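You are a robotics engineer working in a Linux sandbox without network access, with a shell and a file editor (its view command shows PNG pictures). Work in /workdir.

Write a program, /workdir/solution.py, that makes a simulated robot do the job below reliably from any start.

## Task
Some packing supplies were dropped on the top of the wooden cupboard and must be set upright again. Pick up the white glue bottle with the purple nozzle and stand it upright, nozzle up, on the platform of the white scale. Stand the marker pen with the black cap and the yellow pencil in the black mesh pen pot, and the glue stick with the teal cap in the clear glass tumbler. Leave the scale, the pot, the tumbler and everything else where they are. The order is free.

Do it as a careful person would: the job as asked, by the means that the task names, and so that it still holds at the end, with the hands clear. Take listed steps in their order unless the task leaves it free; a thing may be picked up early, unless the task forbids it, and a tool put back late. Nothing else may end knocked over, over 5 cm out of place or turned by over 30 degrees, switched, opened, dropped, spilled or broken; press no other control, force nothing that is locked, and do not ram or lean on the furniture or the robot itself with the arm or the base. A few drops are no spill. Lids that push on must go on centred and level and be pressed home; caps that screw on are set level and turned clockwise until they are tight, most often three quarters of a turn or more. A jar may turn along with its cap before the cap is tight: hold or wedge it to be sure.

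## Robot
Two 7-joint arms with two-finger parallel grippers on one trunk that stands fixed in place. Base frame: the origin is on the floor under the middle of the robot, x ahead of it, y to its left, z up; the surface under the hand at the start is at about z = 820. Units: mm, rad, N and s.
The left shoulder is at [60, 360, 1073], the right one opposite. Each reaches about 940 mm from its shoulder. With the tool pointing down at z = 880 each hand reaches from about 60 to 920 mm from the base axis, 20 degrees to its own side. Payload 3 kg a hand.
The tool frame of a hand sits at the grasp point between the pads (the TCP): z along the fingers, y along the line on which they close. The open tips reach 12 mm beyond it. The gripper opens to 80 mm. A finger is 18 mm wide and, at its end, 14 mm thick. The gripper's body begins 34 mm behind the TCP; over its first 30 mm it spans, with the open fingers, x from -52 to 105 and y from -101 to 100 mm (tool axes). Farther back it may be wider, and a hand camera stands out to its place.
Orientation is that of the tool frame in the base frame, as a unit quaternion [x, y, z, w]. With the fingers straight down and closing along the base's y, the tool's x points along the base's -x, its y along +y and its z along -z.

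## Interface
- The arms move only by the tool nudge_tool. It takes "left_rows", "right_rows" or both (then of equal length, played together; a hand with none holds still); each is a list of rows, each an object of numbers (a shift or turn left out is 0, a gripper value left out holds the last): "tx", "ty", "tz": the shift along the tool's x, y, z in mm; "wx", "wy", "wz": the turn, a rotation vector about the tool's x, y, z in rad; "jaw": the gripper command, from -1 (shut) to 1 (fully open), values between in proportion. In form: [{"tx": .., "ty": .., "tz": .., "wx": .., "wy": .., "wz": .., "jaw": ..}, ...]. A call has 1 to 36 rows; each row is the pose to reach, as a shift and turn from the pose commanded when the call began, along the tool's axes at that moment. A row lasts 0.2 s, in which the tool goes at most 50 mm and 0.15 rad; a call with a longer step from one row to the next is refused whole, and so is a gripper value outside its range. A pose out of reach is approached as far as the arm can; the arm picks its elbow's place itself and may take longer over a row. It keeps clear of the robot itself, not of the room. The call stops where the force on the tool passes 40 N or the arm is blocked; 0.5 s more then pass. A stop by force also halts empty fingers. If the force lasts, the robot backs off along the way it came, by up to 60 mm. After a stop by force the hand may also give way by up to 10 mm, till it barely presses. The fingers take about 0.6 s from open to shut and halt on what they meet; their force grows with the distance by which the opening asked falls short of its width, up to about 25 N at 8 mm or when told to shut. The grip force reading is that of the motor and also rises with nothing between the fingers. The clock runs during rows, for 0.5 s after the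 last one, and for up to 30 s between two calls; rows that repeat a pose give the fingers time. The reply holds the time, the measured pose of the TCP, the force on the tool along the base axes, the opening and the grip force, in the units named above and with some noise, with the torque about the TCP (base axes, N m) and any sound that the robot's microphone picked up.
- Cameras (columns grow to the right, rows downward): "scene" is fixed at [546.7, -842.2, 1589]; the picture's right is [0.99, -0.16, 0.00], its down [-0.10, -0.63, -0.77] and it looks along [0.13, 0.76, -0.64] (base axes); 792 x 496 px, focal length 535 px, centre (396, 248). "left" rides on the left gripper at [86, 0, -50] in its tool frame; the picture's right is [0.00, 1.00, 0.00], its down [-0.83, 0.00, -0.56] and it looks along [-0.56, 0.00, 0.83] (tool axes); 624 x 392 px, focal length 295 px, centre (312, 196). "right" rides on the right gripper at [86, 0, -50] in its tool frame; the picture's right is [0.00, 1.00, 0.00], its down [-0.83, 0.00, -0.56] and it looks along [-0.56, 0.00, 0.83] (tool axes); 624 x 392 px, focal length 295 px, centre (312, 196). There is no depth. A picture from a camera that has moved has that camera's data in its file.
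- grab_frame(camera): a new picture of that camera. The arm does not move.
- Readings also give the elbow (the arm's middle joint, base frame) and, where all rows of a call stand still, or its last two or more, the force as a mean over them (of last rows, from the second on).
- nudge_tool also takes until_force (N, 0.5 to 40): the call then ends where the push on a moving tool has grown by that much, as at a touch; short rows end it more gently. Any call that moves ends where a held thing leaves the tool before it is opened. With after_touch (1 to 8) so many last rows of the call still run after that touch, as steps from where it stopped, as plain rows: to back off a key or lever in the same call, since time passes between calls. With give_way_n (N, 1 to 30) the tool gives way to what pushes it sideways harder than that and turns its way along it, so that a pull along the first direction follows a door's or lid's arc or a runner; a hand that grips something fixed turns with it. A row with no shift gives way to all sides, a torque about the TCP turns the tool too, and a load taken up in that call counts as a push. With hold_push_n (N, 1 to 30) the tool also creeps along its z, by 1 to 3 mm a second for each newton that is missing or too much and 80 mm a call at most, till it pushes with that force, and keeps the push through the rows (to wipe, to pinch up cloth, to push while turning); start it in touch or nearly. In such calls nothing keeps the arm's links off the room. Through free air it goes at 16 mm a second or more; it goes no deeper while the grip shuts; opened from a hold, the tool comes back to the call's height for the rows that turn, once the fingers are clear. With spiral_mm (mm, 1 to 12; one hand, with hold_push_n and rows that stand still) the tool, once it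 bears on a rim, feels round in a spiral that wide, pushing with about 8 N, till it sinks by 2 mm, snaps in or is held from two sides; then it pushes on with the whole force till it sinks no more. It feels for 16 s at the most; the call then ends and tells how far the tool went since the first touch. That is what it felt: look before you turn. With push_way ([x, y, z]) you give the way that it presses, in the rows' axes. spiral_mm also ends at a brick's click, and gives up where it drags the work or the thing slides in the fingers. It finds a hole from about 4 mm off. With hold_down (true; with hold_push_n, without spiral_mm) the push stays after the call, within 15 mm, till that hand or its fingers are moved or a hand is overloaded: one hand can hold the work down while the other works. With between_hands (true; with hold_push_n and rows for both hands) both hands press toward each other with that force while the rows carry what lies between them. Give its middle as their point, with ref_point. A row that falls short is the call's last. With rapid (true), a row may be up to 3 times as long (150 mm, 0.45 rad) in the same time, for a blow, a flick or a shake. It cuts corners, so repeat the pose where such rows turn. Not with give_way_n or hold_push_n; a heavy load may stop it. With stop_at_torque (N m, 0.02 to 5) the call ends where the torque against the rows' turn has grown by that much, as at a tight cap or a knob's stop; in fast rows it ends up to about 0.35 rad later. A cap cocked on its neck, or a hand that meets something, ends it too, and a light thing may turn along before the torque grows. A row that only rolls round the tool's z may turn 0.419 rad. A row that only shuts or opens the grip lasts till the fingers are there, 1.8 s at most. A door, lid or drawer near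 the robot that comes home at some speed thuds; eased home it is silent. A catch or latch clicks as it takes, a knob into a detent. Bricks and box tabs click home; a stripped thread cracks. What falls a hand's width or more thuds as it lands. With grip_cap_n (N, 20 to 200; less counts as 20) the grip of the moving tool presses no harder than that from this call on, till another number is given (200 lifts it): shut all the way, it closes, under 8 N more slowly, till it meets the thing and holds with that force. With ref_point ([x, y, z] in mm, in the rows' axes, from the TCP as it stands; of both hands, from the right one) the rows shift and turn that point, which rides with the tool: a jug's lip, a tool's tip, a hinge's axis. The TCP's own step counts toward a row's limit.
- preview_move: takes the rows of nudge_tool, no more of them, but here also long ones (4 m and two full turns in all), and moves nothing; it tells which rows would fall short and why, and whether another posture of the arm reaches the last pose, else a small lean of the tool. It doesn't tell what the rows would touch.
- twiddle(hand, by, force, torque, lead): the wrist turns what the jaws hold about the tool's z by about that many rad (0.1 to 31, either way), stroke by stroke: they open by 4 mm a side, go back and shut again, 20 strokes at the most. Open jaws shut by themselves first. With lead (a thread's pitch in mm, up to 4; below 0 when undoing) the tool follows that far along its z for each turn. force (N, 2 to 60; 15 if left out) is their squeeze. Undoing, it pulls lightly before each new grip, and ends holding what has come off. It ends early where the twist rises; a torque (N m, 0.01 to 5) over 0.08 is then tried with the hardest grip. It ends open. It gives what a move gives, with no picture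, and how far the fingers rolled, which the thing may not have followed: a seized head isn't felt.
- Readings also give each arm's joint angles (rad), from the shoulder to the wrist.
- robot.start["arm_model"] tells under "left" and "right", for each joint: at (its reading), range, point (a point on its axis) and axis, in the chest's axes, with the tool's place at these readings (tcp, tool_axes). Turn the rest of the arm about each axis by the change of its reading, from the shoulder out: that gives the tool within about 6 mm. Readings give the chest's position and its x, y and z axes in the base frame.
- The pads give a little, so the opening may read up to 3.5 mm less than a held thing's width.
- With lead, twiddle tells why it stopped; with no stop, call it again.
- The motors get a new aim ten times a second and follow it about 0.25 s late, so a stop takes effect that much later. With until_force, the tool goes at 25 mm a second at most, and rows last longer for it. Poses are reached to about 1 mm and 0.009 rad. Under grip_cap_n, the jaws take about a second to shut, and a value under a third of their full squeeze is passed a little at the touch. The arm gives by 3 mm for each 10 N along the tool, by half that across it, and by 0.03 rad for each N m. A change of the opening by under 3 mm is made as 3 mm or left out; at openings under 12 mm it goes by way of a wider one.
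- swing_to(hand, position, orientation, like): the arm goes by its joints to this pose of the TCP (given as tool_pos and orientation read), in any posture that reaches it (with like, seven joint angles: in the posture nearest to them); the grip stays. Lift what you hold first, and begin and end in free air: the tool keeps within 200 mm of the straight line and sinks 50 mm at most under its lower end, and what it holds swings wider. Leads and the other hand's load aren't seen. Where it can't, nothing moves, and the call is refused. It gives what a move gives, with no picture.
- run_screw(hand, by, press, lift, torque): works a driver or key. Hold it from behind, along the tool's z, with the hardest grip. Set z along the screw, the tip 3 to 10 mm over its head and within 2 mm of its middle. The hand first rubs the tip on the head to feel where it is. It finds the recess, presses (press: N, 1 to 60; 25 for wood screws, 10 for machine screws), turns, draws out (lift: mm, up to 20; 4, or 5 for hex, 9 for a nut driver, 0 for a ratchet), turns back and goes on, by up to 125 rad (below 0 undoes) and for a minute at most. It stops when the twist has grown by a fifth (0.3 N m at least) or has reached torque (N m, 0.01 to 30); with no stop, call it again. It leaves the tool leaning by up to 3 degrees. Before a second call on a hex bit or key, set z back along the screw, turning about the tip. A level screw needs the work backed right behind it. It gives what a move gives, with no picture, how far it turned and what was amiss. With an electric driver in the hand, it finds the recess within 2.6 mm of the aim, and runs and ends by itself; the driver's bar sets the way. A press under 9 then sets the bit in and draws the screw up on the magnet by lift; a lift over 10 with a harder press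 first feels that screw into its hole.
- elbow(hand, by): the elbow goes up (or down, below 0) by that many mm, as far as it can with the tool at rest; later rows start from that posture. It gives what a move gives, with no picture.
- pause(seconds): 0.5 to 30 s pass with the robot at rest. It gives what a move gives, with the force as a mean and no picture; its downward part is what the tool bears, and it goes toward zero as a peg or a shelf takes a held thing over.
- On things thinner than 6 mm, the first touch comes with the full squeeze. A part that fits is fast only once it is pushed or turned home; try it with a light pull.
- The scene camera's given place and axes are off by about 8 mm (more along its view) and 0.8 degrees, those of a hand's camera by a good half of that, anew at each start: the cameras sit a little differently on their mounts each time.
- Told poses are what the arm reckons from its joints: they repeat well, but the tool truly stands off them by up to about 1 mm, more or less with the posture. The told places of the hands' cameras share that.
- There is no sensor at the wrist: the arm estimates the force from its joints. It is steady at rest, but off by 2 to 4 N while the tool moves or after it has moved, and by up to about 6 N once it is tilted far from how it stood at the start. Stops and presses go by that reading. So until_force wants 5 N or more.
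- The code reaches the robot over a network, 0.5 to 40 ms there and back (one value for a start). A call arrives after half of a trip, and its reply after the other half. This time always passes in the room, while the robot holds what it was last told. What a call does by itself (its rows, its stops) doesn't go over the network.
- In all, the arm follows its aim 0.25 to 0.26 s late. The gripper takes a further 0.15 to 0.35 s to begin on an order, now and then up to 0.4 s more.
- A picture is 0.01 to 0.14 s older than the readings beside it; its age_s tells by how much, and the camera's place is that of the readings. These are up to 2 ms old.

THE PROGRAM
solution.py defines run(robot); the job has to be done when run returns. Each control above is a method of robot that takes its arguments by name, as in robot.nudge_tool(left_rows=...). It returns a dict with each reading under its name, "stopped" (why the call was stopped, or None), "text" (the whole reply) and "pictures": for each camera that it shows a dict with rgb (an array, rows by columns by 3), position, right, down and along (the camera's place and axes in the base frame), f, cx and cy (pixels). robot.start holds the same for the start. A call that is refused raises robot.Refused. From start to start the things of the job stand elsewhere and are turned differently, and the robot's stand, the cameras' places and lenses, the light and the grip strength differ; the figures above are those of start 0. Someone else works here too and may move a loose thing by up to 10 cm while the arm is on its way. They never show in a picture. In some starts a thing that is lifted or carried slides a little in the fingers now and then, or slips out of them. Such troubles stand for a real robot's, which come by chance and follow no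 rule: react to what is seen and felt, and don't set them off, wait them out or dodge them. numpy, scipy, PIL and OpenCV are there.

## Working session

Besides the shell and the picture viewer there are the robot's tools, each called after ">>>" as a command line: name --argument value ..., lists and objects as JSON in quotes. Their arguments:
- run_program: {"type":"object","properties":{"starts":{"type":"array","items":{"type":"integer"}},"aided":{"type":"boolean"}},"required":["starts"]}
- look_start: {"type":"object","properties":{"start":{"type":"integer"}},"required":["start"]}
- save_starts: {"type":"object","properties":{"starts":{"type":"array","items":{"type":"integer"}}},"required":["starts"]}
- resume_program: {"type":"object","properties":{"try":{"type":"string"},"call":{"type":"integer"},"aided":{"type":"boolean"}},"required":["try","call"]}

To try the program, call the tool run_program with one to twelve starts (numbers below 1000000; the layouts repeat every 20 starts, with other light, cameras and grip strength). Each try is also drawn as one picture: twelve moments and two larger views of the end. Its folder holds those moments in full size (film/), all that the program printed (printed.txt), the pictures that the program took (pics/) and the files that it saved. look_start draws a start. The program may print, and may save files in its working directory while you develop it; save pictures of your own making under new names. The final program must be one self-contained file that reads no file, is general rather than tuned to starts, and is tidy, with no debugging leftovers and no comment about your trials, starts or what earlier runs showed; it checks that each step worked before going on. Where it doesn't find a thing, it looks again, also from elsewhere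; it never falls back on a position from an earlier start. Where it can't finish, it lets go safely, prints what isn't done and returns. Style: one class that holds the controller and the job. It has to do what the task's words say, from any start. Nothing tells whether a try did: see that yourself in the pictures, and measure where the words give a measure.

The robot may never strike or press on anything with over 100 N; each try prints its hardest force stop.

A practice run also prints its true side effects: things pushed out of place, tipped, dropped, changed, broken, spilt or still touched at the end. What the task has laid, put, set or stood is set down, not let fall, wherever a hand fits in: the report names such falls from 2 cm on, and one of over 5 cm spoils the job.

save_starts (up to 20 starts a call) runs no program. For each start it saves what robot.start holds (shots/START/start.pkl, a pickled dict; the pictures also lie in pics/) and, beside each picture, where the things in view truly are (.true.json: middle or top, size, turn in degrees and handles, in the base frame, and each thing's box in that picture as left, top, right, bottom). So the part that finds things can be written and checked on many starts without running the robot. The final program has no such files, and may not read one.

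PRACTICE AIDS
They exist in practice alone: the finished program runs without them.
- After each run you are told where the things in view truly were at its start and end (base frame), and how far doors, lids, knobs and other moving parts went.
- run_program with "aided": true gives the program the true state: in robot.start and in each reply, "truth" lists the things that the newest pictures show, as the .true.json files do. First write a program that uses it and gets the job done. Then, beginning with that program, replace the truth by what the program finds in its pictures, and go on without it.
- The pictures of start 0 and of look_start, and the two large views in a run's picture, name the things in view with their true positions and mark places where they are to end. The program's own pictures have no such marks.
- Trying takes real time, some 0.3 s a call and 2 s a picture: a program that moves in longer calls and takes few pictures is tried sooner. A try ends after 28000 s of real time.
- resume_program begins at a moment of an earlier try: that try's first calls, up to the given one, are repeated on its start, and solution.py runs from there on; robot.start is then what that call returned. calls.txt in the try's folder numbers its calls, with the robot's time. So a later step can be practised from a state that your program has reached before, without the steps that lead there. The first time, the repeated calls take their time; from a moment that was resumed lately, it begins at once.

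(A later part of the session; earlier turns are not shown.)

View /workdir/view/a.png

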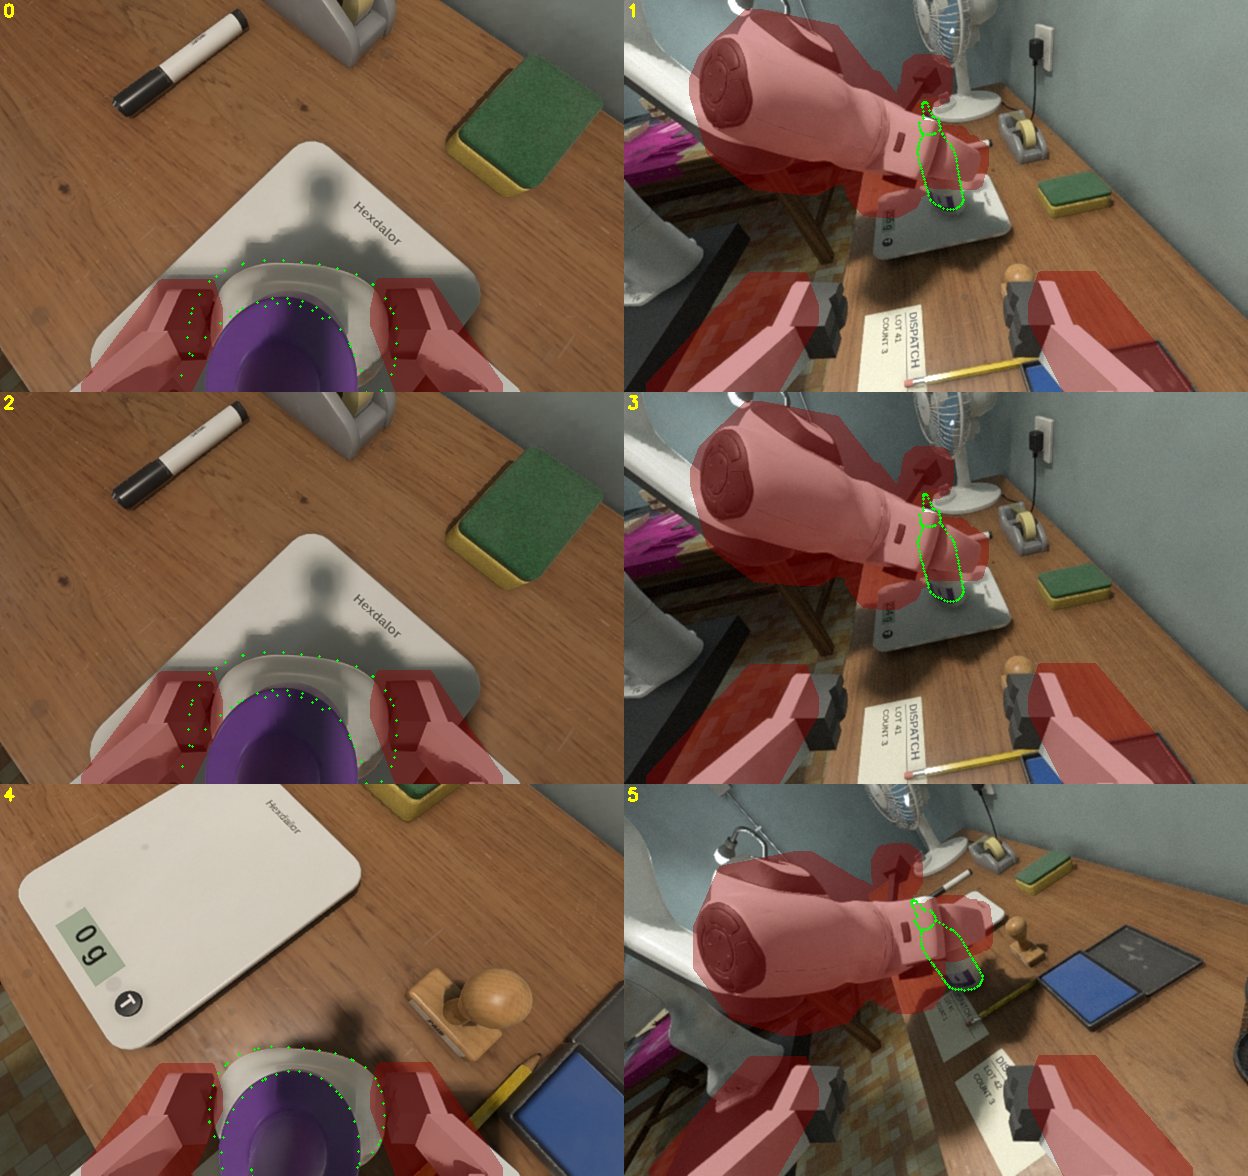

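```bash
cd /workdir/dev; grep -n "^def solve" -A22 p2_plan.py; grep -n "^def strain" -A8 p2_plan.py; grep -n "^def placed" -A5 p2_plan.py; sed -n 60,140p fake.py
```

```text
78:def solve(arm, goals, postures, steps=30, relax=True):
79-    """Postures near the given ones that put the tool at the goals, and which of them do.
80-
81-    With relax the spare freedom takes the joints away from their stops; else they move as little as they can."""
82-    for step in range(steps + 1):
83-        tools, points, axes = forward(arm, postures)
84-        spin = Rotation.from_matrix(goals[:, :3, :3] @ np.swapaxes(tools[:, :3, :3], 1, 2)).as_rotvec()
85-        miss = np.hstack([(goals - tools)[:, :3, 3] / 300, spin])
86-        if step == steps:
87-            return postures, length(miss) < 0.004
88-        slope, drift = jacobian(tools, points, axes), np.zeros_like(postures)
89-        if relax and step < steps - 4:
90-            drift = 0.1 * JOINT_CARE * (RESTING_JOINTS - postures) + 0.5 * (
91-                np.maximum(arm.low + 0.7 - postures, 0) - np.maximum(postures - arm.high + 0.7, 0))
92-        miss = miss * np.minimum(1, 0.6 / (length(miss) + 1e-9))[:, None] - (slope @ drift[..., None])[..., 0]
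93-        pull = np.linalg.solve(slope @ np.swapaxes(slope, 1, 2) + 0.002 * np.eye(6), miss[..., None])
94-        postures = np.clip(postures + drift + (pull * slope).sum(1), arm.low + 0.05, arm.high - 0.05)
95-
96-
97-def strain(arm, postures):
98-    """The cost of postures; it grows near the joints' stops and where the arm loses a direction of motion."""
99-    slope = jacobian(*forward(arm, postures))
100-    mobility = np.sqrt(np.abs(np.linalg.eigvalsh(slope @ np.swapaxes(slope, 1, 2))[:, 0]))
97:def strain(arm, postures):
98-    """The cost of postures; it grows near the joints' stops and where the arm loses a direction of motion."""
99-    slope = jacobian(*forward(arm, postures))
100-    mobility = np.sqrt(np.abs(np.linalg.eigvalsh(slope @ np.swapaxes(slope, 1, 2))[:, 0]))
101-    margin = np.minimum(postures - arm.low, arm.high - postures)
102-    cost = (np.maximum(0.55 - margin, 0) ** 2).sum(1) * 30 + np.maximum(0.25 - mobility, 0) ** 2 * 150
103-    cost += 0.2 * (JOINT_CARE * (postures - RESTING_JOINTS) ** 2).sum(1)
104-    return np.where((margin.min(1) > 0.17) & (mobility > 0.06) & (postures[:, 3] > 0.6), cost, np.inf)
105-
31:def placed(pose, balls):
32-    """Balls given in a pose's frame, in the frame that holds the pose."""
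33-    middles = moved(pose, balls[..., :3])
34-    return np.concatenate([middles, np.broadcast_to(balls[..., 3:], middles.shape[:-1] + (1,))], -1)
35-
36-
            h=key[:-5]; T0=s.tool(h); arm=s.W.arms[h]
            if len(rows)>36: raise s.Refused('too many rows')
            if 'jaw' in rows[0]: s.jaw(h,40*(rows[0]['jaw']+1)); continue
            for r in rows:
                D=np.eye(4); D[:3,3]=[r['tx'],r['ty'],r['tz']]; D[:3,:3]=M.turn([r['wx'],r['wy'],r['wz']]); z0=s.tool(h)[2,3]
                s.q[h]=M.solve(arm,(T0@D)[None],s.q[h][None],5,False)[0][0]; s.check(h,'nudge')
                if until_force and s.held and s.held[0]==h and s.tool(h)[2,3]<z0-.2:
                    n=s.held[1]; P=s.W.poses[n]
                    if M.lowest(M.SHAPES[n],P)<M.floor_under(s.W,P): return s.done('touch')
        return s.done()
    def jaw(s,h,w):
        if w<1:
            T=s.tool(h); n=min(M.SHAPES,key=lambda n:M.thing_gap(M.SHAPES[n],s.W.poses[n],T[:3,3])); P=s.W.poses[n]; y=P[:3,:3].T@T[:3,1]; a=(T[:3,3]-P[:3,3])@P[:3,2]
            w=2*M.length(y[:2]*[M.half_width(M.SHAPES[n],a),M.half_width(M.SHAPES[n],a,2)])
            g=M.lifted(n,M.Record(thing=P,tool=T,grasp=M.Record(pose=np.linalg.inv(P)@T))); s.held=(h,n,np.linalg.inv(g.pose))
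        elif s.held and s.held[0]==h:
            n=s.held[1]; s.held=None; P=s.W.poses[n]; s.W.poses[n]=M.resting(M.SHAPES[n],P,M.floor_under(s.W,P))
            if M.HOMES[n]=='pen pot' and M.is_home(s.W,n): s.rest=n
        s.w[h]=w
class Job(M.Job):
    def __init__(s,W,seed,trouble):
        st=common.load(seed%20); s.F=Fake(W,st,seed); M.Job.__init__(s,s.F); s.trouble=trouble; s.verbose=False
        for h in M.HANDS: W.arms[h].camera=s.world.arms[h].camera
    def note(s,x): s.F.notes.append(x)
    def survey(s):
        W=s.F.W; vars(s.world).update(x=W.x,y=W.y,z=W.z,clutter=W.clutter)
        for n in M.SURE: s.locate(n,[1])
    def snap(s,*h):
        n=getattr(s.F,'rest',None)
        if n:
            c=M.home_poses(s.F.W,n); P=s.F.W.poses[n]; s.F.W.poses[n]=max(c,key=lambda Q:Q[:2,2]@P[:2,2]+.05*s.F.r.normal()); s.F.rest=None
        return [1]*len(h)
    def learn_clutter(s,v): pass
    def locate(s,n,views,near=None):
        if not views: return False
        s.world.poses[n]=M.shifted(s.F.W.poses[n],np.r_[s.F.r.normal(size=2)*.7,0]); s.last_seen[n]=s.world.poses[n][:3,3]; return True
    def check_grip(s,v):
        h,n,G=s.F.held; 
        if s.F.r.random()<s.trouble:
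            T=s.F.tool(h); P=T@G; dz=s.F.r.uniform(3,12); ax=P[:3,2]; mv=-dz*(ax*ax[2]+.3*(M.UP-ax*ax[2])); G=np.linalg.inv(T)@M.shifted(P,mv); s.F.held=(h,n,G)
        s.held.grasp=M.Record(pose=np.linalg.inv(G),width=s.held.grasp.width,cost=0.)
    def check_home(s,n,v): return True
    def aim(s,w,h,p,c,t):
        r=M.Job.aim(s,w,h,p,c,t)
        if not r: s.note(f'aim{"W" if len(p)>100 else ""} {h[0]} {t}')
        return r
    def plan(s,n):
        p=M.Job.plan(s,n)
        if p is None: s.note(f'NONE {n} {s.world.poses[n][:3,3]}')
        else: s.note(f"{n[-6:]}:{p.take.hand[0]}{p.take.cost:.0f}{'H' if p.home else 's'}"+(f'c{s.world.caution:.0f}' if s.world.caution<4 else ''))
        if s.verbose and p: print(s.F.n,n,d(p.take),'->',d(p.put))
        return p
    def take(s,*a):
        r=M.Job.take(s,*a)
        if not r: s.note('miss')
        return r
    def back_off(s): s.note('BACKOFF '+traceback.format_exc().strip().split('\n')[-1][14:90]); M.Job.back_off(s)
    def let_go(s): s.note('LETGO'); M.Job.let_go(s)
if __name__=='__main__':
    import io,contextlib
    for a in sys.argv[1:]:
        if a=='-v': continue
        t=time.time(); J=Job(layout(a),int(a[1:]),.3); J.verbose='-v' in sys.argv
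        with contextlib.redirect_stdout(sys.stdout if J.verbose else io.StringIO()): J.run()
        ok=all(M.is_home(J.F.W,n) for n in M.HOMES)
        print(a,'ok' if ok else 'FAIL',f'{time.time()-t:.0f}s',' | '.join(J.F.notes)[:700],flush=True)
```

```bash
cd /workdir; ls; ls dev dev/bak; cmp solution.py dev/sol.py && cmp solution.py dev/bak/sol_020.py && echo same; wc -l solution.py dev/p*.py
```

```text
dev
pics
runs
shots
solution.py
start0
view
dev:
__pycache__
an.py
bak
cache_0.pkl
cache_1.pkl
cache_10.pkl
cache_11.pkl
cache_12.pkl
cache_13.pkl
cache_14.pkl
cache_15.pkl
cache_16.pkl
cache_17.pkl
cache_18.pkl
cache_19.pkl
cache_2.pkl
cache_3.pkl
cache_4.pkl
cache_5.pkl
cache_6.pkl
cache_7.pkl
cache_8.pkl
cache_9.pkl
cal.py
col.py
common.py
data.py
debug.py
e1.py
ed.py
ends.py
fake.py
grips.pkl
lg.py
lib.py
m2.py
mc_bottle.npy
mc_marker.npy
mc_pencil.npy
mc_stick.npy
mc_stickU.npy
meas.py
mk.sh
none_R19.pkl
none_R3.pkl
o1.txt
o2.txt
oldsol.py
p1_vision.py
p1b_scene.py
p2_plan.py
p3_job.py
route_R1.pkl
route_R10.pkl
rv.py
sh.py
sol.py
stub.py
stub_home.py
t1.py
t10.py
t11.py
t12.py
t13.py
t14.py
t15.py
t16.py
t17.py
t18.py
t19.py
t19b.py
t2.py
t20.py
t21.py
t22.py
t23.py
t24.py
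t25.py
t26.py
t27.py
t28.py
t29.py
t3.py
t30.py
t31.py
t32.py
t33.py
t4.py
t5.py
t6.py
t7.py
t8.py
t9.py
vis.py
world_0.pkl
world_1.pkl
world_10.pkl
world_11.pkl
world_12.pkl
world_13.pkl
world_14.pkl
world_15.pkl
world_16.pkl
world_17.pkl
world_18.pkl
world_19.pkl
world_2.pkl
world_3.pkl
world_4.pkl
world_5.pkl
world_6.pkl
world_7.pkl
world_8.pkl
world_9.pkl

dev/bak:
p1_vision.py
p1b_scene.py
p2_plan.py
p3_job.py
sol.py
sol_015.py
sol_016.py
sol_018.py
sol_019.py
sol_020.py
same
  1855 solution.py
   642 dev/p1_vision.py
   213 dev/p1b_scene.py
   476 dev/p2_plan.py
   524 dev/p3_job.py
  3710 total
```

```bash
cd /workdir/dev; cat p3_job.py | sed -n 1,420p
```

```text
# ---------------------------------------------------------------- the controller and the job

class Job:
    """Drives the robot through the job.

    A step that fails raises RuntimeError, and its thing is tried anew; LookupError means that a thing wasn't found."""

    def __init__(self, robot):
        self.robot, self.readings = robot, dict(robot.start)
        arms = {}
        for hand in HANDS:
            view = make_view(robot.start["pictures"][hand], hand)
            camera = np.linalg.inv(self.tool(hand)) @ frame(view.place, view.axes[:, 2], view.axes[:, 0])
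            arms[hand] = make_arm(robot.start["arm_model"][hand], np.array(robot.start["chest position"]), camera)
        self.world = Record(arms=arms, postures={hand: self.posture(hand) for hand in HANDS}, z=820.0, poses={},
                            other=None, caution=CAUTIONS[0], failed=[])
        self.mounts, self.casts, self.flat, self.votes = dict.fromkeys(HANDS, np.zeros(6)), {}, None, 0
        self.held, self.aimed, self.parked, self.last_seen, self.inspected = None, None, set(), {}, []
        self.unsure, self.alarms = set(), dict.fromkeys(HOMES.values(), 0)
        self.troubles = (RuntimeError, LookupError, ValueError, robot.Refused)

    # Readings and motion

    def call(self, control, **arguments):
        """Works a control and takes over its readings; gives why it was stopped, if it was."""
        reply = getattr(self.robot, control)(**arguments)
        self.readings.update(reply)
        self.world.postures = {hand: self.posture(hand) for hand in HANDS}
        if self.held and self.width(self.held.hand) < 0.4 * self.held.grasp.width:
            name = self.held.name
            self.last_seen[name], self.held, self.aimed = np.r_[self.held_pose()[:2, 3], self.world.z + 20], None, None
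            raise RuntimeError(f"the {name} slipped out of the fingers")
        return reply["stopped"]

    def tool(self, hand):
        axes = Rotation.from_quat(self.readings[f"{hand}_orientation"]).as_matrix()
        return frame(np.array(self.readings[f"{hand}_tool_pos"], float), axes[:, 2], axes[:, 0])

    def posture(self, hand):
        return np.array(self.readings[f"{hand}_joint angles"], float)

    def width(self, hand):
        return self.readings[f"{hand}_width"]

    def holds(self, hand):
        return self.held is not None and self.held.hand == hand

    def held_pose(self):
        return self.tool(self.held.hand) @ np.linalg.inv(self.held.grasp.pose)

    def load(self, hand):
        """The balls of a hand and of what it holds, in its tool frame."""
        balls = hand_balls(self.width(hand))
        if self.holds(hand):
            balls = np.vstack([balls, placed(np.linalg.inv(self.held.grasp.pose), thing_balls(SHAPES[self.held.name]))])
        return balls

    def body(self, hand, load):
        """The balls of an arm and of its load, in the base frame."""
        joints = forward(self.world.arms[hand], self.posture(hand)[None])[1][0]
        return np.vstack([placed(self.tool(hand), load), link_balls(joints)])

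    def world_for(self, hand):
        """The world with the other arm in it."""
        return altered(self.world, other=self.body(OTHER[hand], self.load(OTHER[hand])))

    def glide(self, ways, pace=40.0, **guard):
        """Takes tools along straight lines through the poses given for each hand, at pace mm a row."""
        stops, rows = {}, {}
        for hand, poses in ways.items():
            steps = np.linalg.inv(self.tool(hand)) @ np.reshape(poses, (-1, 4, 4))
            turns = Rotation.from_matrix(steps[:, :3, :3]).as_rotvec()
            stops[hand] = np.vstack([np.zeros(6), np.c_[steps[:, :3, 3], turns]])
        legs = np.diff(list(stops.values()), axis=1)
        counts = np.maximum(length(legs[..., :3]) / pace, length(legs[..., 3:]) / 0.12).max(0).astype(int) + 1
        for hand, way in stops.items():
            line = np.vstack([np.linspace(a, b, count + 1)[1:] for a, b, count in zip(way, way[1:], counts)])
            rows[f"{hand}_rows"] = [dict(zip(("tx", "ty", "tz", "wx", "wy", "wz"), row)) for row in line.tolist()]
        self.parked -= ways.keys()
        return self.call("nudge_tool", **rows, **guard)

    def move(self, hand, poses, pace=40.0, **guard):
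        """Glides one tool through free air and checks that it got there."""
        stopped = self.glide({hand: poses}, pace, **guard)
        if stopped or length(self.tool(hand)[:3, 3] - np.reshape(poses, (-1, 4, 4))[-1, :3, 3]) > 5:
            raise RuntimeError(f"the {hand} hand did not get there: {stopped or 'out of reach'}")

    def feel(self, hand, poses, force=9):
        """Moves one tool close by things, ready to stop at a touch."""
        self.move(hand, poses, 5, until_force=force)

    def set_jaws(self, hand, opening):
        """Opens or shuts the fingers; if they are stopped while they open, it tries once more."""
        rows = {f"{hand}_rows": [{"jaw": float(opening / 40 - 1)}] * 3}
        if self.call("nudge_tool", **rows) and self.width(hand) < opening - 3:
            self.call("nudge_tool", **rows)

    def hop(self, hand, posture):
        """Swings an arm by its joints straight to a posture."""
        pose = forward(self.world.arms[hand], posture[None])[0][0]
        self.parked.discard(hand)
        stopped = self.call("swing_to", hand=hand, position=pose[:3, 3].tolist(), like=posture.tolist(),
                            orientation=Rotation.from_matrix(pose[:3, :3]).as_quat().tolist())
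        if stopped:
            raise RuntimeError(f"the {hand} arm was stopped: {stopped}")

    def swing(self, hand, goal):
        """Takes an arm to a posture by a way that keeps clear of everything; tells whether there was one."""
        stride = np.inf
        for spread, careful in ((0.45, True), (0.8, True), (0.6, False), (0.9, False)):
            carrying = careful and self.holds(hand)
            hops = route(self.world_for(hand), hand, goal, self.load(hand), carrying, spread, stride)
            try:
                for posture in hops or ():
                    self.hop(hand, posture)
                if hops:
                    return True
            except self.robot.Refused:
                stride = max(0.7 * length(posture - self.posture(hand)), 0.8)
        return False

    def park(self, hand):
        """Takes an empty hand out of the way, unless it is there."""
        if hand not in self.parked and not self.holds(hand):
            poses = np.array([pointing(PARKING * (1, SIDE[hand], 1), spin) for spin in range(0, 360, 45)])
            postures, cost = best_postures(self.world_for(hand), hand, poses)
            cost += length(postures - self.posture(hand))
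            if not any(self.swing(hand, postures[k]) for k in np.argsort(cost)[:3] if np.isfinite(cost[k])):
                raise RuntimeError(f"the {hand} arm found no way out")
            self.parked.add(hand)

    def enter(self, hand, pose, posture):
        """Takes a tool to the pose from which a stroke begins; tells whether it was nearly there already."""
        step = np.linalg.inv(self.tool(hand)) @ pose
        near = length(step[:3, 3]) < 25 and np.trace(step[:3, :3]) > 2.9
        if near and np.abs(posture - self.posture(hand)).max() < 0.6:
            self.move(hand, pose)
            return True
        self.park(OTHER[hand])
        if not self.swing(hand, posture):
            raise RuntimeError(f"the {hand} arm found no way there")
        return False

    # Looking

    def snap(self, *hands):
        """Views from these hands' cameras, with the robot's own body marked."""
        self.call("pause", seconds=0.5)
        views, fingers = [], len(FINGER)
        for hand in hands:
            view = make_view(self.robot.grab_frame(camera=hand)["pictures"][hand], hand)
            own, other = (self.body(h, hand_balls(self.width(h))) for h in (hand, OTHER[hand]))
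            parts = [balls[k:k + fingers] for balls in (own, other) for k in (0, fingers)]
            view.robot = [skin(balls) for balls in parts + list(other[2 * fingers:, None])]
            correct(view, self.mounts[hand])
            view.clear = (~outline_mask(view, view.robot, 8 if self.casts else 25)).astype(np.uint8)
            if self.casts:
                classify(view, self.casts[hand])
            views.append(view)
        return views

    def aim(self, world, hand, places, costs, target):
        """Brings a hand's camera to look at the target from one of these places; tells whether it could."""
        postures = vantages(world, hand, places, costs, target, self.load(hand))
        return any(self.swing(hand, posture) for posture in postures)

    def look(self, wish, target):
        """Views of the target from near the wished place, by the hand of that side."""
        hand, target = "left" if wish[1] > 0 else "right", np.array(target)
        hand = OTHER[hand] if self.holds(hand) else hand
        if abs(self.tool(OTHER[hand])[1, 3] - wish[1]) < 450:
            self.park(OTHER[hand])
        world, places = self.world_for(hand), wish + np.vstack([np.zeros(3)] + [SPOKES * far for far in (50, 110, 190)])
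        costs = length(places - wish) / 50 + 6 * hidden_share(world, places, target[None])
        return self.snap(hand) if self.aim(world, hand, places, costs, target) else []

    def watch(self, option):
        """Brings the free hand's camera to see the held thing from the side, and out of the way of setting it down."""
        hand, rise = self.held.hand, option.loaded[1]
        spine = moved(option.thing, np.outer(np.linspace(-0.9, 0.9, 7), SHAPES[self.held.name].half * UP))
        way, far, tilt = combinations(np.arange(0, 360, 15), (270, 350, 450), (36, 49, 62, 75))
        sights, target = heading(way, tilt), option.thing[:3, 3] + 0.4 * rise
        places, body = target + far[:, None] * sights, self.body(hand, hand_balls(self.width(hand)))
        lowered = altered(self.world, other=body - np.r_[rise, ARM_GAP])
        costs = far / 100 + np.abs(tilt - 60) / 15 - 4 * np.abs(sights @ option.tool[:3, 1])
        costs += 10 * hidden_share(lowered, places, spine)
        swept = [body + np.r_[end - rise, 0] for end in (0 * UP, option.empty[1])] + [self.body(hand, self.load(hand))]
        self.aim(altered(self.world, other=np.vstack(swept)), OTHER[hand], places, costs, target)

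    def scan(self):
        """Views of the whole top from above."""
        (_, back), (right, left), z, views = self.world.x, self.world.y, self.world.z, []
        for y, ahead in ((right + 450, 0), (right + 150, 0), (right + 750, 0), (left - 550, 300), (left - 400, 0)):
            with suppress(*self.troubles):
                views += self.look((back - 190, y, z + 380), (back - 190, y + ahead, z + 0.4 * ahead))
        return views

    def learn_room(self, views):
        """Calibrates the cameras on these views and finds the top's height and edges."""
        self.mounts, self.world.z = calibrate(views, self.world.z)
        for view in views:
            view.clear = (~outline_mask(view, view.robot, 8)).astype(np.uint8)
        self.casts = {hand: colour_cast([view for view in views if view.hand == hand], self.world.z) for hand in HANDS}
        for view in views:
            classify(view, self.casts[view.hand])
        self.world.x, self.world.y = find_top(views, self.world.z)

    def learn_clutter(self, views, afresh=False):
        """Works out what stands on the top besides the known things, from new views and unless afresh the old ones."""
        for view in views:
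            view.known = outline_mask(view, [solid(*thing) for thing in self.world.poses.items()], 3).astype(np.uint8)
        if afresh:
            self.flat, self.votes = find_flat(views, self.world.z), 0
        self.votes = self.votes + count_votes(views, self.world, self.flat)
        held = carve(*self.votes, self.world.x[1])
        self.world.clutter = distances(held) - np.maximum(distances(~held) - CELL, 0)

    def survey(self):
        """Looks the top over, first from its front edge and then from above, and finds the things of the job."""
        views = []
        for place, *angles in SURVEY:
            self.glide({h: pointing(np.multiply(place, (1, SIDE[h], 1)), *np.multiply(angles, (SIDE[h], 1, SIDE[h])))
                        for h in HANDS})
            views += self.snap(*HANDS)
        self.learn_room(views)
        self.learn_clutter(views, afresh=True)
        views = [altered(view, tones=None) for view in views + self.scan()]
        self.learn_room(views)
        for name in SURE:
            self.locate(name, views)
        self.learn_clutter(views, afresh=True)

    def past_held(self, views):
        """These views without what the held thing hides in them."""
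        return [hiding(view, [solid(self.held.name, self.held_pose())]) for view in views] if self.held else views

    def locate(self, name, views, near=None):
        """Finds a thing in views, near a place or anywhere on the top; tells whether it did."""
        if not views:
            return False
        x, y = (self.world.x, self.world.y) if near is None else np.add.outer(near[:2], (-115, 115))
        pose, quality = find(self.world, name, self.past_held(views), x, y)
        if quality > SURE[name]:
            self.world.poses[name] = pose
        if quality > SURE[name] or near is None:
            self.last_seen[name] = pose[:3, 3]
        return quality > SURE[name]

    def look_for(self, name, views):
        """Finds a thing about where it was last seen: in these views, else in new ones from other sides."""
        near = self.last_seen[name]
        for offset in LOOKS:
            if (name not in SHAPES or shows_depth(views, near)) and self.locate(name, views, near):
                return True
            views = views[-2:] + self.look(near + offset, near)
        return self.locate(name, views, near)

    def relocate(self, name, views=()):
        """Finds a thing anew, if need be over the whole top."""
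        if name in self.last_seen and self.look_for(name, list(views)):
            return
        self.world.poses.pop(name, None)
        if not self.locate(name, self.scan()) and not (name in self.last_seen and self.look_for(name, [])):
            raise LookupError(f"the {name} is not to be seen")

    def inspect(self, place):
        """Looks at the clutter by a place from all round, unless that has been done; tells whether it did."""
        if any(length(place - other) < 80 for other in self.inspected):
            return False
        self.inspected.append(place)
        self.learn_clutter([view for offset in ROUND_LOOKS for view in self.look(place + offset, place)])
        return True

    def check_grip(self, views):
        """Finds how the held thing sits in the fingers; tells whether it showed clearly."""
        tool = self.tool(self.held.hand)
        pose, quality = fit_held(SHAPES[self.held.name], self.held_pose(), tool, views)
        if quality > 0.4:
            self.held.grasp = Record(pose=np.linalg.inv(pose) @ tool, width=self.held.grasp.width, cost=0.0)
        return quality > 0.55

    def check_home(self, name, views):
        """Tells whether a home stands where it stood, by these views; after two alarms it is taken to."""
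        place = self.world.poses[name][:3, 3]
        pose, quality = find(self.world, name, self.past_held(views), *np.add.outer(place[:2], (-115, 115)))
        if length(pose[:3, 3] - place) < 12 or quality < GLIMPSED[name] or self.alarms[name] == 2:
            return True
        self.alarms[name] += 1
        self.unsure.add(name)
        return False

    def review(self, homes):
        """Looks anew at these homes and at what belongs there."""
        for home in sorted(homes):
            self.unsure.discard(home)
            with suppress(*self.troubles):
                place = self.last_seen[home] + 50 * UP
                views = [view for offset in LOOKS[:2] for view in self.look(place + offset, place)]
                self.relocate(home, views)
                for name in HOMES:
                    if HOMES[name] == home and length(self.last_seen[name] - place) < 150:
                        self.relocate(name, views)

    # Taking and setting down

    def approach(self, name, option, trusting):
        """Brings the open fingers near a thing. Gives the option as corrected by sight, or None if it no longer fits.

        When trusting, it goes on even though the hand's own camera doesn't make the thing out."""
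        hand, self.aimed = option.hand, option.tool
        self.unsure |= {other for other, pose in self.world.poses.items()
                        if other not in SHAPES and length((pose - option.tool)[:2, 3]) < 160}
        self.set_jaws(hand, 80)
        self.enter(hand, shifted(option.tool, option.empty[1]), option.entry)
        for back in (40, 25):
            found = self.locate(name, self.snap(hand), option.thing[:3, 3]) or trusting
            fresh = corrected(self.world, name, option)
            if not found or not fresh:
                self.move(hand, shifted(option.tool, option.empty[1]))
                self.relocate(name, self.snap(hand))
                return None
            if back == 40 or fresh.opening != option.opening:
                self.set_jaws(hand, fresh.opening)
            option = fresh
            self.feel(hand, shifted(option.tool, -back * option.tool[:3, 2]))
        return option

    def take(self, name, option, trusting):
        """Picks a thing up; tells whether it was where the plan had it."""
        hand, option = option.hand, self.approach(name, option, trusting)
        if not option:
            return False
        if name == "pencil" and option.thing[2, 3] < self.world.z + 6:
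            self.feel(hand, shifted(option.tool, 4 * UP))
            if self.glide({hand: shifted(option.tool, -3 * UP)}, 0.5, until_force=5):
                self.glide({hand: shifted(self.tool(hand), 1.5 * UP)})
        else:
            self.feel(hand, option.tool)
        self.set_jaws(hand, 0)
        del self.world.poses[name]
        if not -6 < self.width(hand) - option.grasp.width < 4 or self.width(hand) < 2:
            raise RuntimeError(f"the fingers missed the {name}")
        origin = option.thing if askew(option.thing) < 3 else None
        self.held = Record(hand=hand, name=name, grasp=lifted(name, option), origin=origin)
        self.feel(hand, shifted(option.tool, option.loaded), 14)
        return True

    def plan_put(self, home, pose):
        """How to set the held thing down: at home or not, near that pose if it can be; else on any free spot."""
        hand, name, grasp, options = self.held.hand, self.held.name, self.held.grasp, {}
        if pose is not None:
            poses, bias, rise = goal_poses(self.world, name) if home else (rolled(SHAPES[name], pose), 0.0, SETTING)
            change = length(poses[:, :3, 3] - pose[:3, 3]) / 10 + 5 * length(poses[:, :3, 0] - pose[:3, 0])
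            bias += np.minimum(change, 4)
            options = options_for(self.world, hand, name, poses[None], [grasp], rise, bias, tries=40)
        if not options:
            spare, bias = spare_poses(self.world, name)
            home, options = False, options_for(self.world, hand, name, spare, [grasp], SETTING, bias)
        if not options:
            raise RuntimeError(f"there is no way to set the {name} down")
        return home, min(options.values(), key=lambda option: option.cost)

    def line_up(self, home, pose):
        """Brings the held thing over its place, and the other hand's camera to see both.

        If its home seems to have been moved, the thing goes back to where it lay."""
        hand, name, checked = self.held.hand, self.held.name, False
        for _ in range(7):
            home, option = self.plan_put(home, pose)
            pose, self.aimed = option.thing, option.tool
            if self.enter(hand, shifted(option.tool, option.loaded[1]), option.entry) and checked:
                return home, option
            self.watch(option)
            views = self.snap(*HANDS)
            self.check_grip(views)
            checked = not home or self.check_home(HOMES[name], views)
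            if not checked:
                home, pose = False, self.held.origin
        raise RuntimeError(f"the place for the {name} keeps changing")

    def lower(self, home, option):
        """Lowers the held thing till it rests; tells whether it may be let go there."""
        hand, name, tilt = self.held.hand, self.held.name, tilt_of(option.thing[:3, 2])
        beyond = 0 if abs(tilt - 90) < 10 else 14
        touched = (self.glide({hand: shifted(option.tool, 7 * UP)}, 5, until_force=9)
                   or self.glide({hand: shifted(option.tool, -beyond * UP)}, 0.8, until_force=5))
        if self.tool(hand)[2, 3] > option.tool[2, 3] + 25:
            return False
        views = self.snap(*HANDS)
        by_touch = not self.check_grip(views) or SHAPES[name].round
        if home and HOMES[name] == "pen pot" and not self.check_home("pen pot", views):
            return False
        pose = self.held_pose()
        rests = lowest(SHAPES[name], pose) < floor_under(self.world, pose) + (25 if touched and by_touch else 9)
        true = pose[:3, 2] @ option.thing[:3, 2] > math.cos(math.radians(7 if tilt < 5 else 12))
        return rests and true and (not home or is_home(self.world, name, pose))

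    def put(self, home, pose):
        """Sets the held thing down, at its home or on a free spot, and sees where it has come to rest."""
        hand, name = self.held.hand, self.held.name
        for _ in range(3):
            home, option = self.line_up(home, pose)
            if self.lower(home, option):
                break
            pose = option.thing
            self.move(hand, shifted(option.tool, option.loaded[1]), 15)
        else:
            raise RuntimeError(f"the {name} does not come to rest")
        self.world.poses[name], self.last_seen[name], self.held = self.held_pose(), self.held_pose()[:3, 3], None
        self.set_jaws(hand, option.opening)
        self.move(hand, shifted(self.tool(hand), option.empty), 15)
        self.aimed = None
        self.relocate(name, self.snap(*HANDS))

    # The job

    def withdraw(self):
        """Takes hands that are among the things up and out."""
```

```bash
cd /workdir/dev; sed -n 420,530p p3_job.py
```

```text
        """Takes hands that are among the things up and out."""
        for hand in HANDS:
            if self.tool(hand)[2, 3] < self.world.z + 170:
                if not self.holds(hand):
                    self.set_jaws(hand, min(self.width(hand) + 10, 80))
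                way = UP if self.holds(hand) else -self.tool(hand)[:3, 2]
                self.glide({hand: shifted(self.tool(hand), 80 * way)}, 15)

    def let_go(self):
        """Lowers the held thing over the freest spot nearby, till it touches, and lets it go."""
        hand, name, tool = self.held.hand, self.held.name, self.tool(self.held.hand)
        drop = (lowest(SHAPES[name], self.held_pose()) - self.world.z) * UP
        sides = level_grid(0, 30, (-150, 91), (-150, 151)).reshape(-1, 3)
        ways = along_way(tool, np.stack([sides, sides - drop + 12 * UP], 1))
        gap = clearance(self.world_for(hand), placed(ways, self.load(hand)), True).min(0)
        inset = self.held_pose()[0, 3] + sides[:, 0] - self.world.x[0] - SHAPES[name].half
        merit = np.minimum(np.minimum(gap, inset), 30) - 0.05 * length(sides)
        self.glide({hand: shifted(tool, sides[merit.argmax()])}, 15)
        self.glide({hand: shifted(self.tool(hand), -drop - 5 * UP)}, 15, until_force=6)
        self.last_seen[name], self.held = self.held_pose()[:3, 3], None
        self.set_jaws(hand, min(self.width(hand) + 20, 80))
        self.glide({hand: shifted(self.tool(hand), -80 * self.tool(hand)[:3, 2])}, 15)

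    def back_off(self):
        """After a failed step: notes the pose it aimed at, and gets the hands clear and empty."""
        if self.aimed is not None:
            self.world.failed.append(self.aimed)
        with suppress(*self.troubles):
            self.withdraw()
        with suppress(*self.troubles):
            if self.held:
                self.put(False, None)
        with suppress(*self.troubles):
            if self.held:
                self.let_go()
        self.aimed = None

    def plan(self, name):
        """The next move for a thing. Where room is short it looks closer, and then makes do with less margin."""
        for caution in CAUTIONS:
            self.world.caution = caution
            plan = plan_move(self.world, name)
            if (plan is None or plan.take.cost > CRAMPED) and self.inspect(self.world.poses[name][:3, 3]):
                plan = plan_move(self.world, name)
            if plan is None and self.inspect(self.world.poses[HOMES[name]][:3, 3]):
                plan = plan_move(self.world, name)
            if plan:
                return plan
        return None

    def deliver(self, name):
        """Brings a thing home, by as many moves as it takes."""
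        misses = 0
        for _ in range(12):
            try:
                self.review(self.unsure)
                for needed in (HOMES[name], name):
                    if needed not in self.world.poses:
                        self.relocate(needed)
                if is_home(self.world, name):
                    return
                plan = self.plan(name)
                if plan is None:
                    return
                misses = 0 if self.take(name, plan.take, misses > 1) else misses + 1
                if misses > 1:
                    self.world.failed.append(plan.take.tool)
                if self.held:
                    self.put(plan.home, plan.put.thing)
            except self.troubles as trouble:
                print(f"Trouble with the {name}: {trouble}.")
                self.back_off()
                if isinstance(trouble, LookupError):
                    return

    def deliver_all(self):
        """Brings all things home, a leaning bottle first, and goes round again for any that isn't seen there."""
        names = list(HOMES)
        if "glue bottle" in self.world.poses and tilt_of(self.world.poses["glue bottle"][:3, 2]) < 75:
            names.sort(key=lambda name: name != "glue bottle")
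        for _ in range(3):
            for name in names:
                self.deliver(name)
            self.review(set(HOMES.values()))
            if all(is_home(self.world, name) for name in names):
                return

    def run(self):
        """Does the job, takes the hands clear and tells what isn't done."""
        try:
            self.survey()
        except self.troubles as trouble:
            print(f"The cupboard could not be surveyed: {trouble}.")
        else:
            self.deliver_all()
            for hand in HANDS:
                with suppress(*self.troubles):
                    self.park(hand)
        for name, home in HOMES.items():
            if not is_home(self.world, name):
                print(f"Not done: the {name} is not in its place at the {home}.")


def run(robot):
    Job(robot).run()
```

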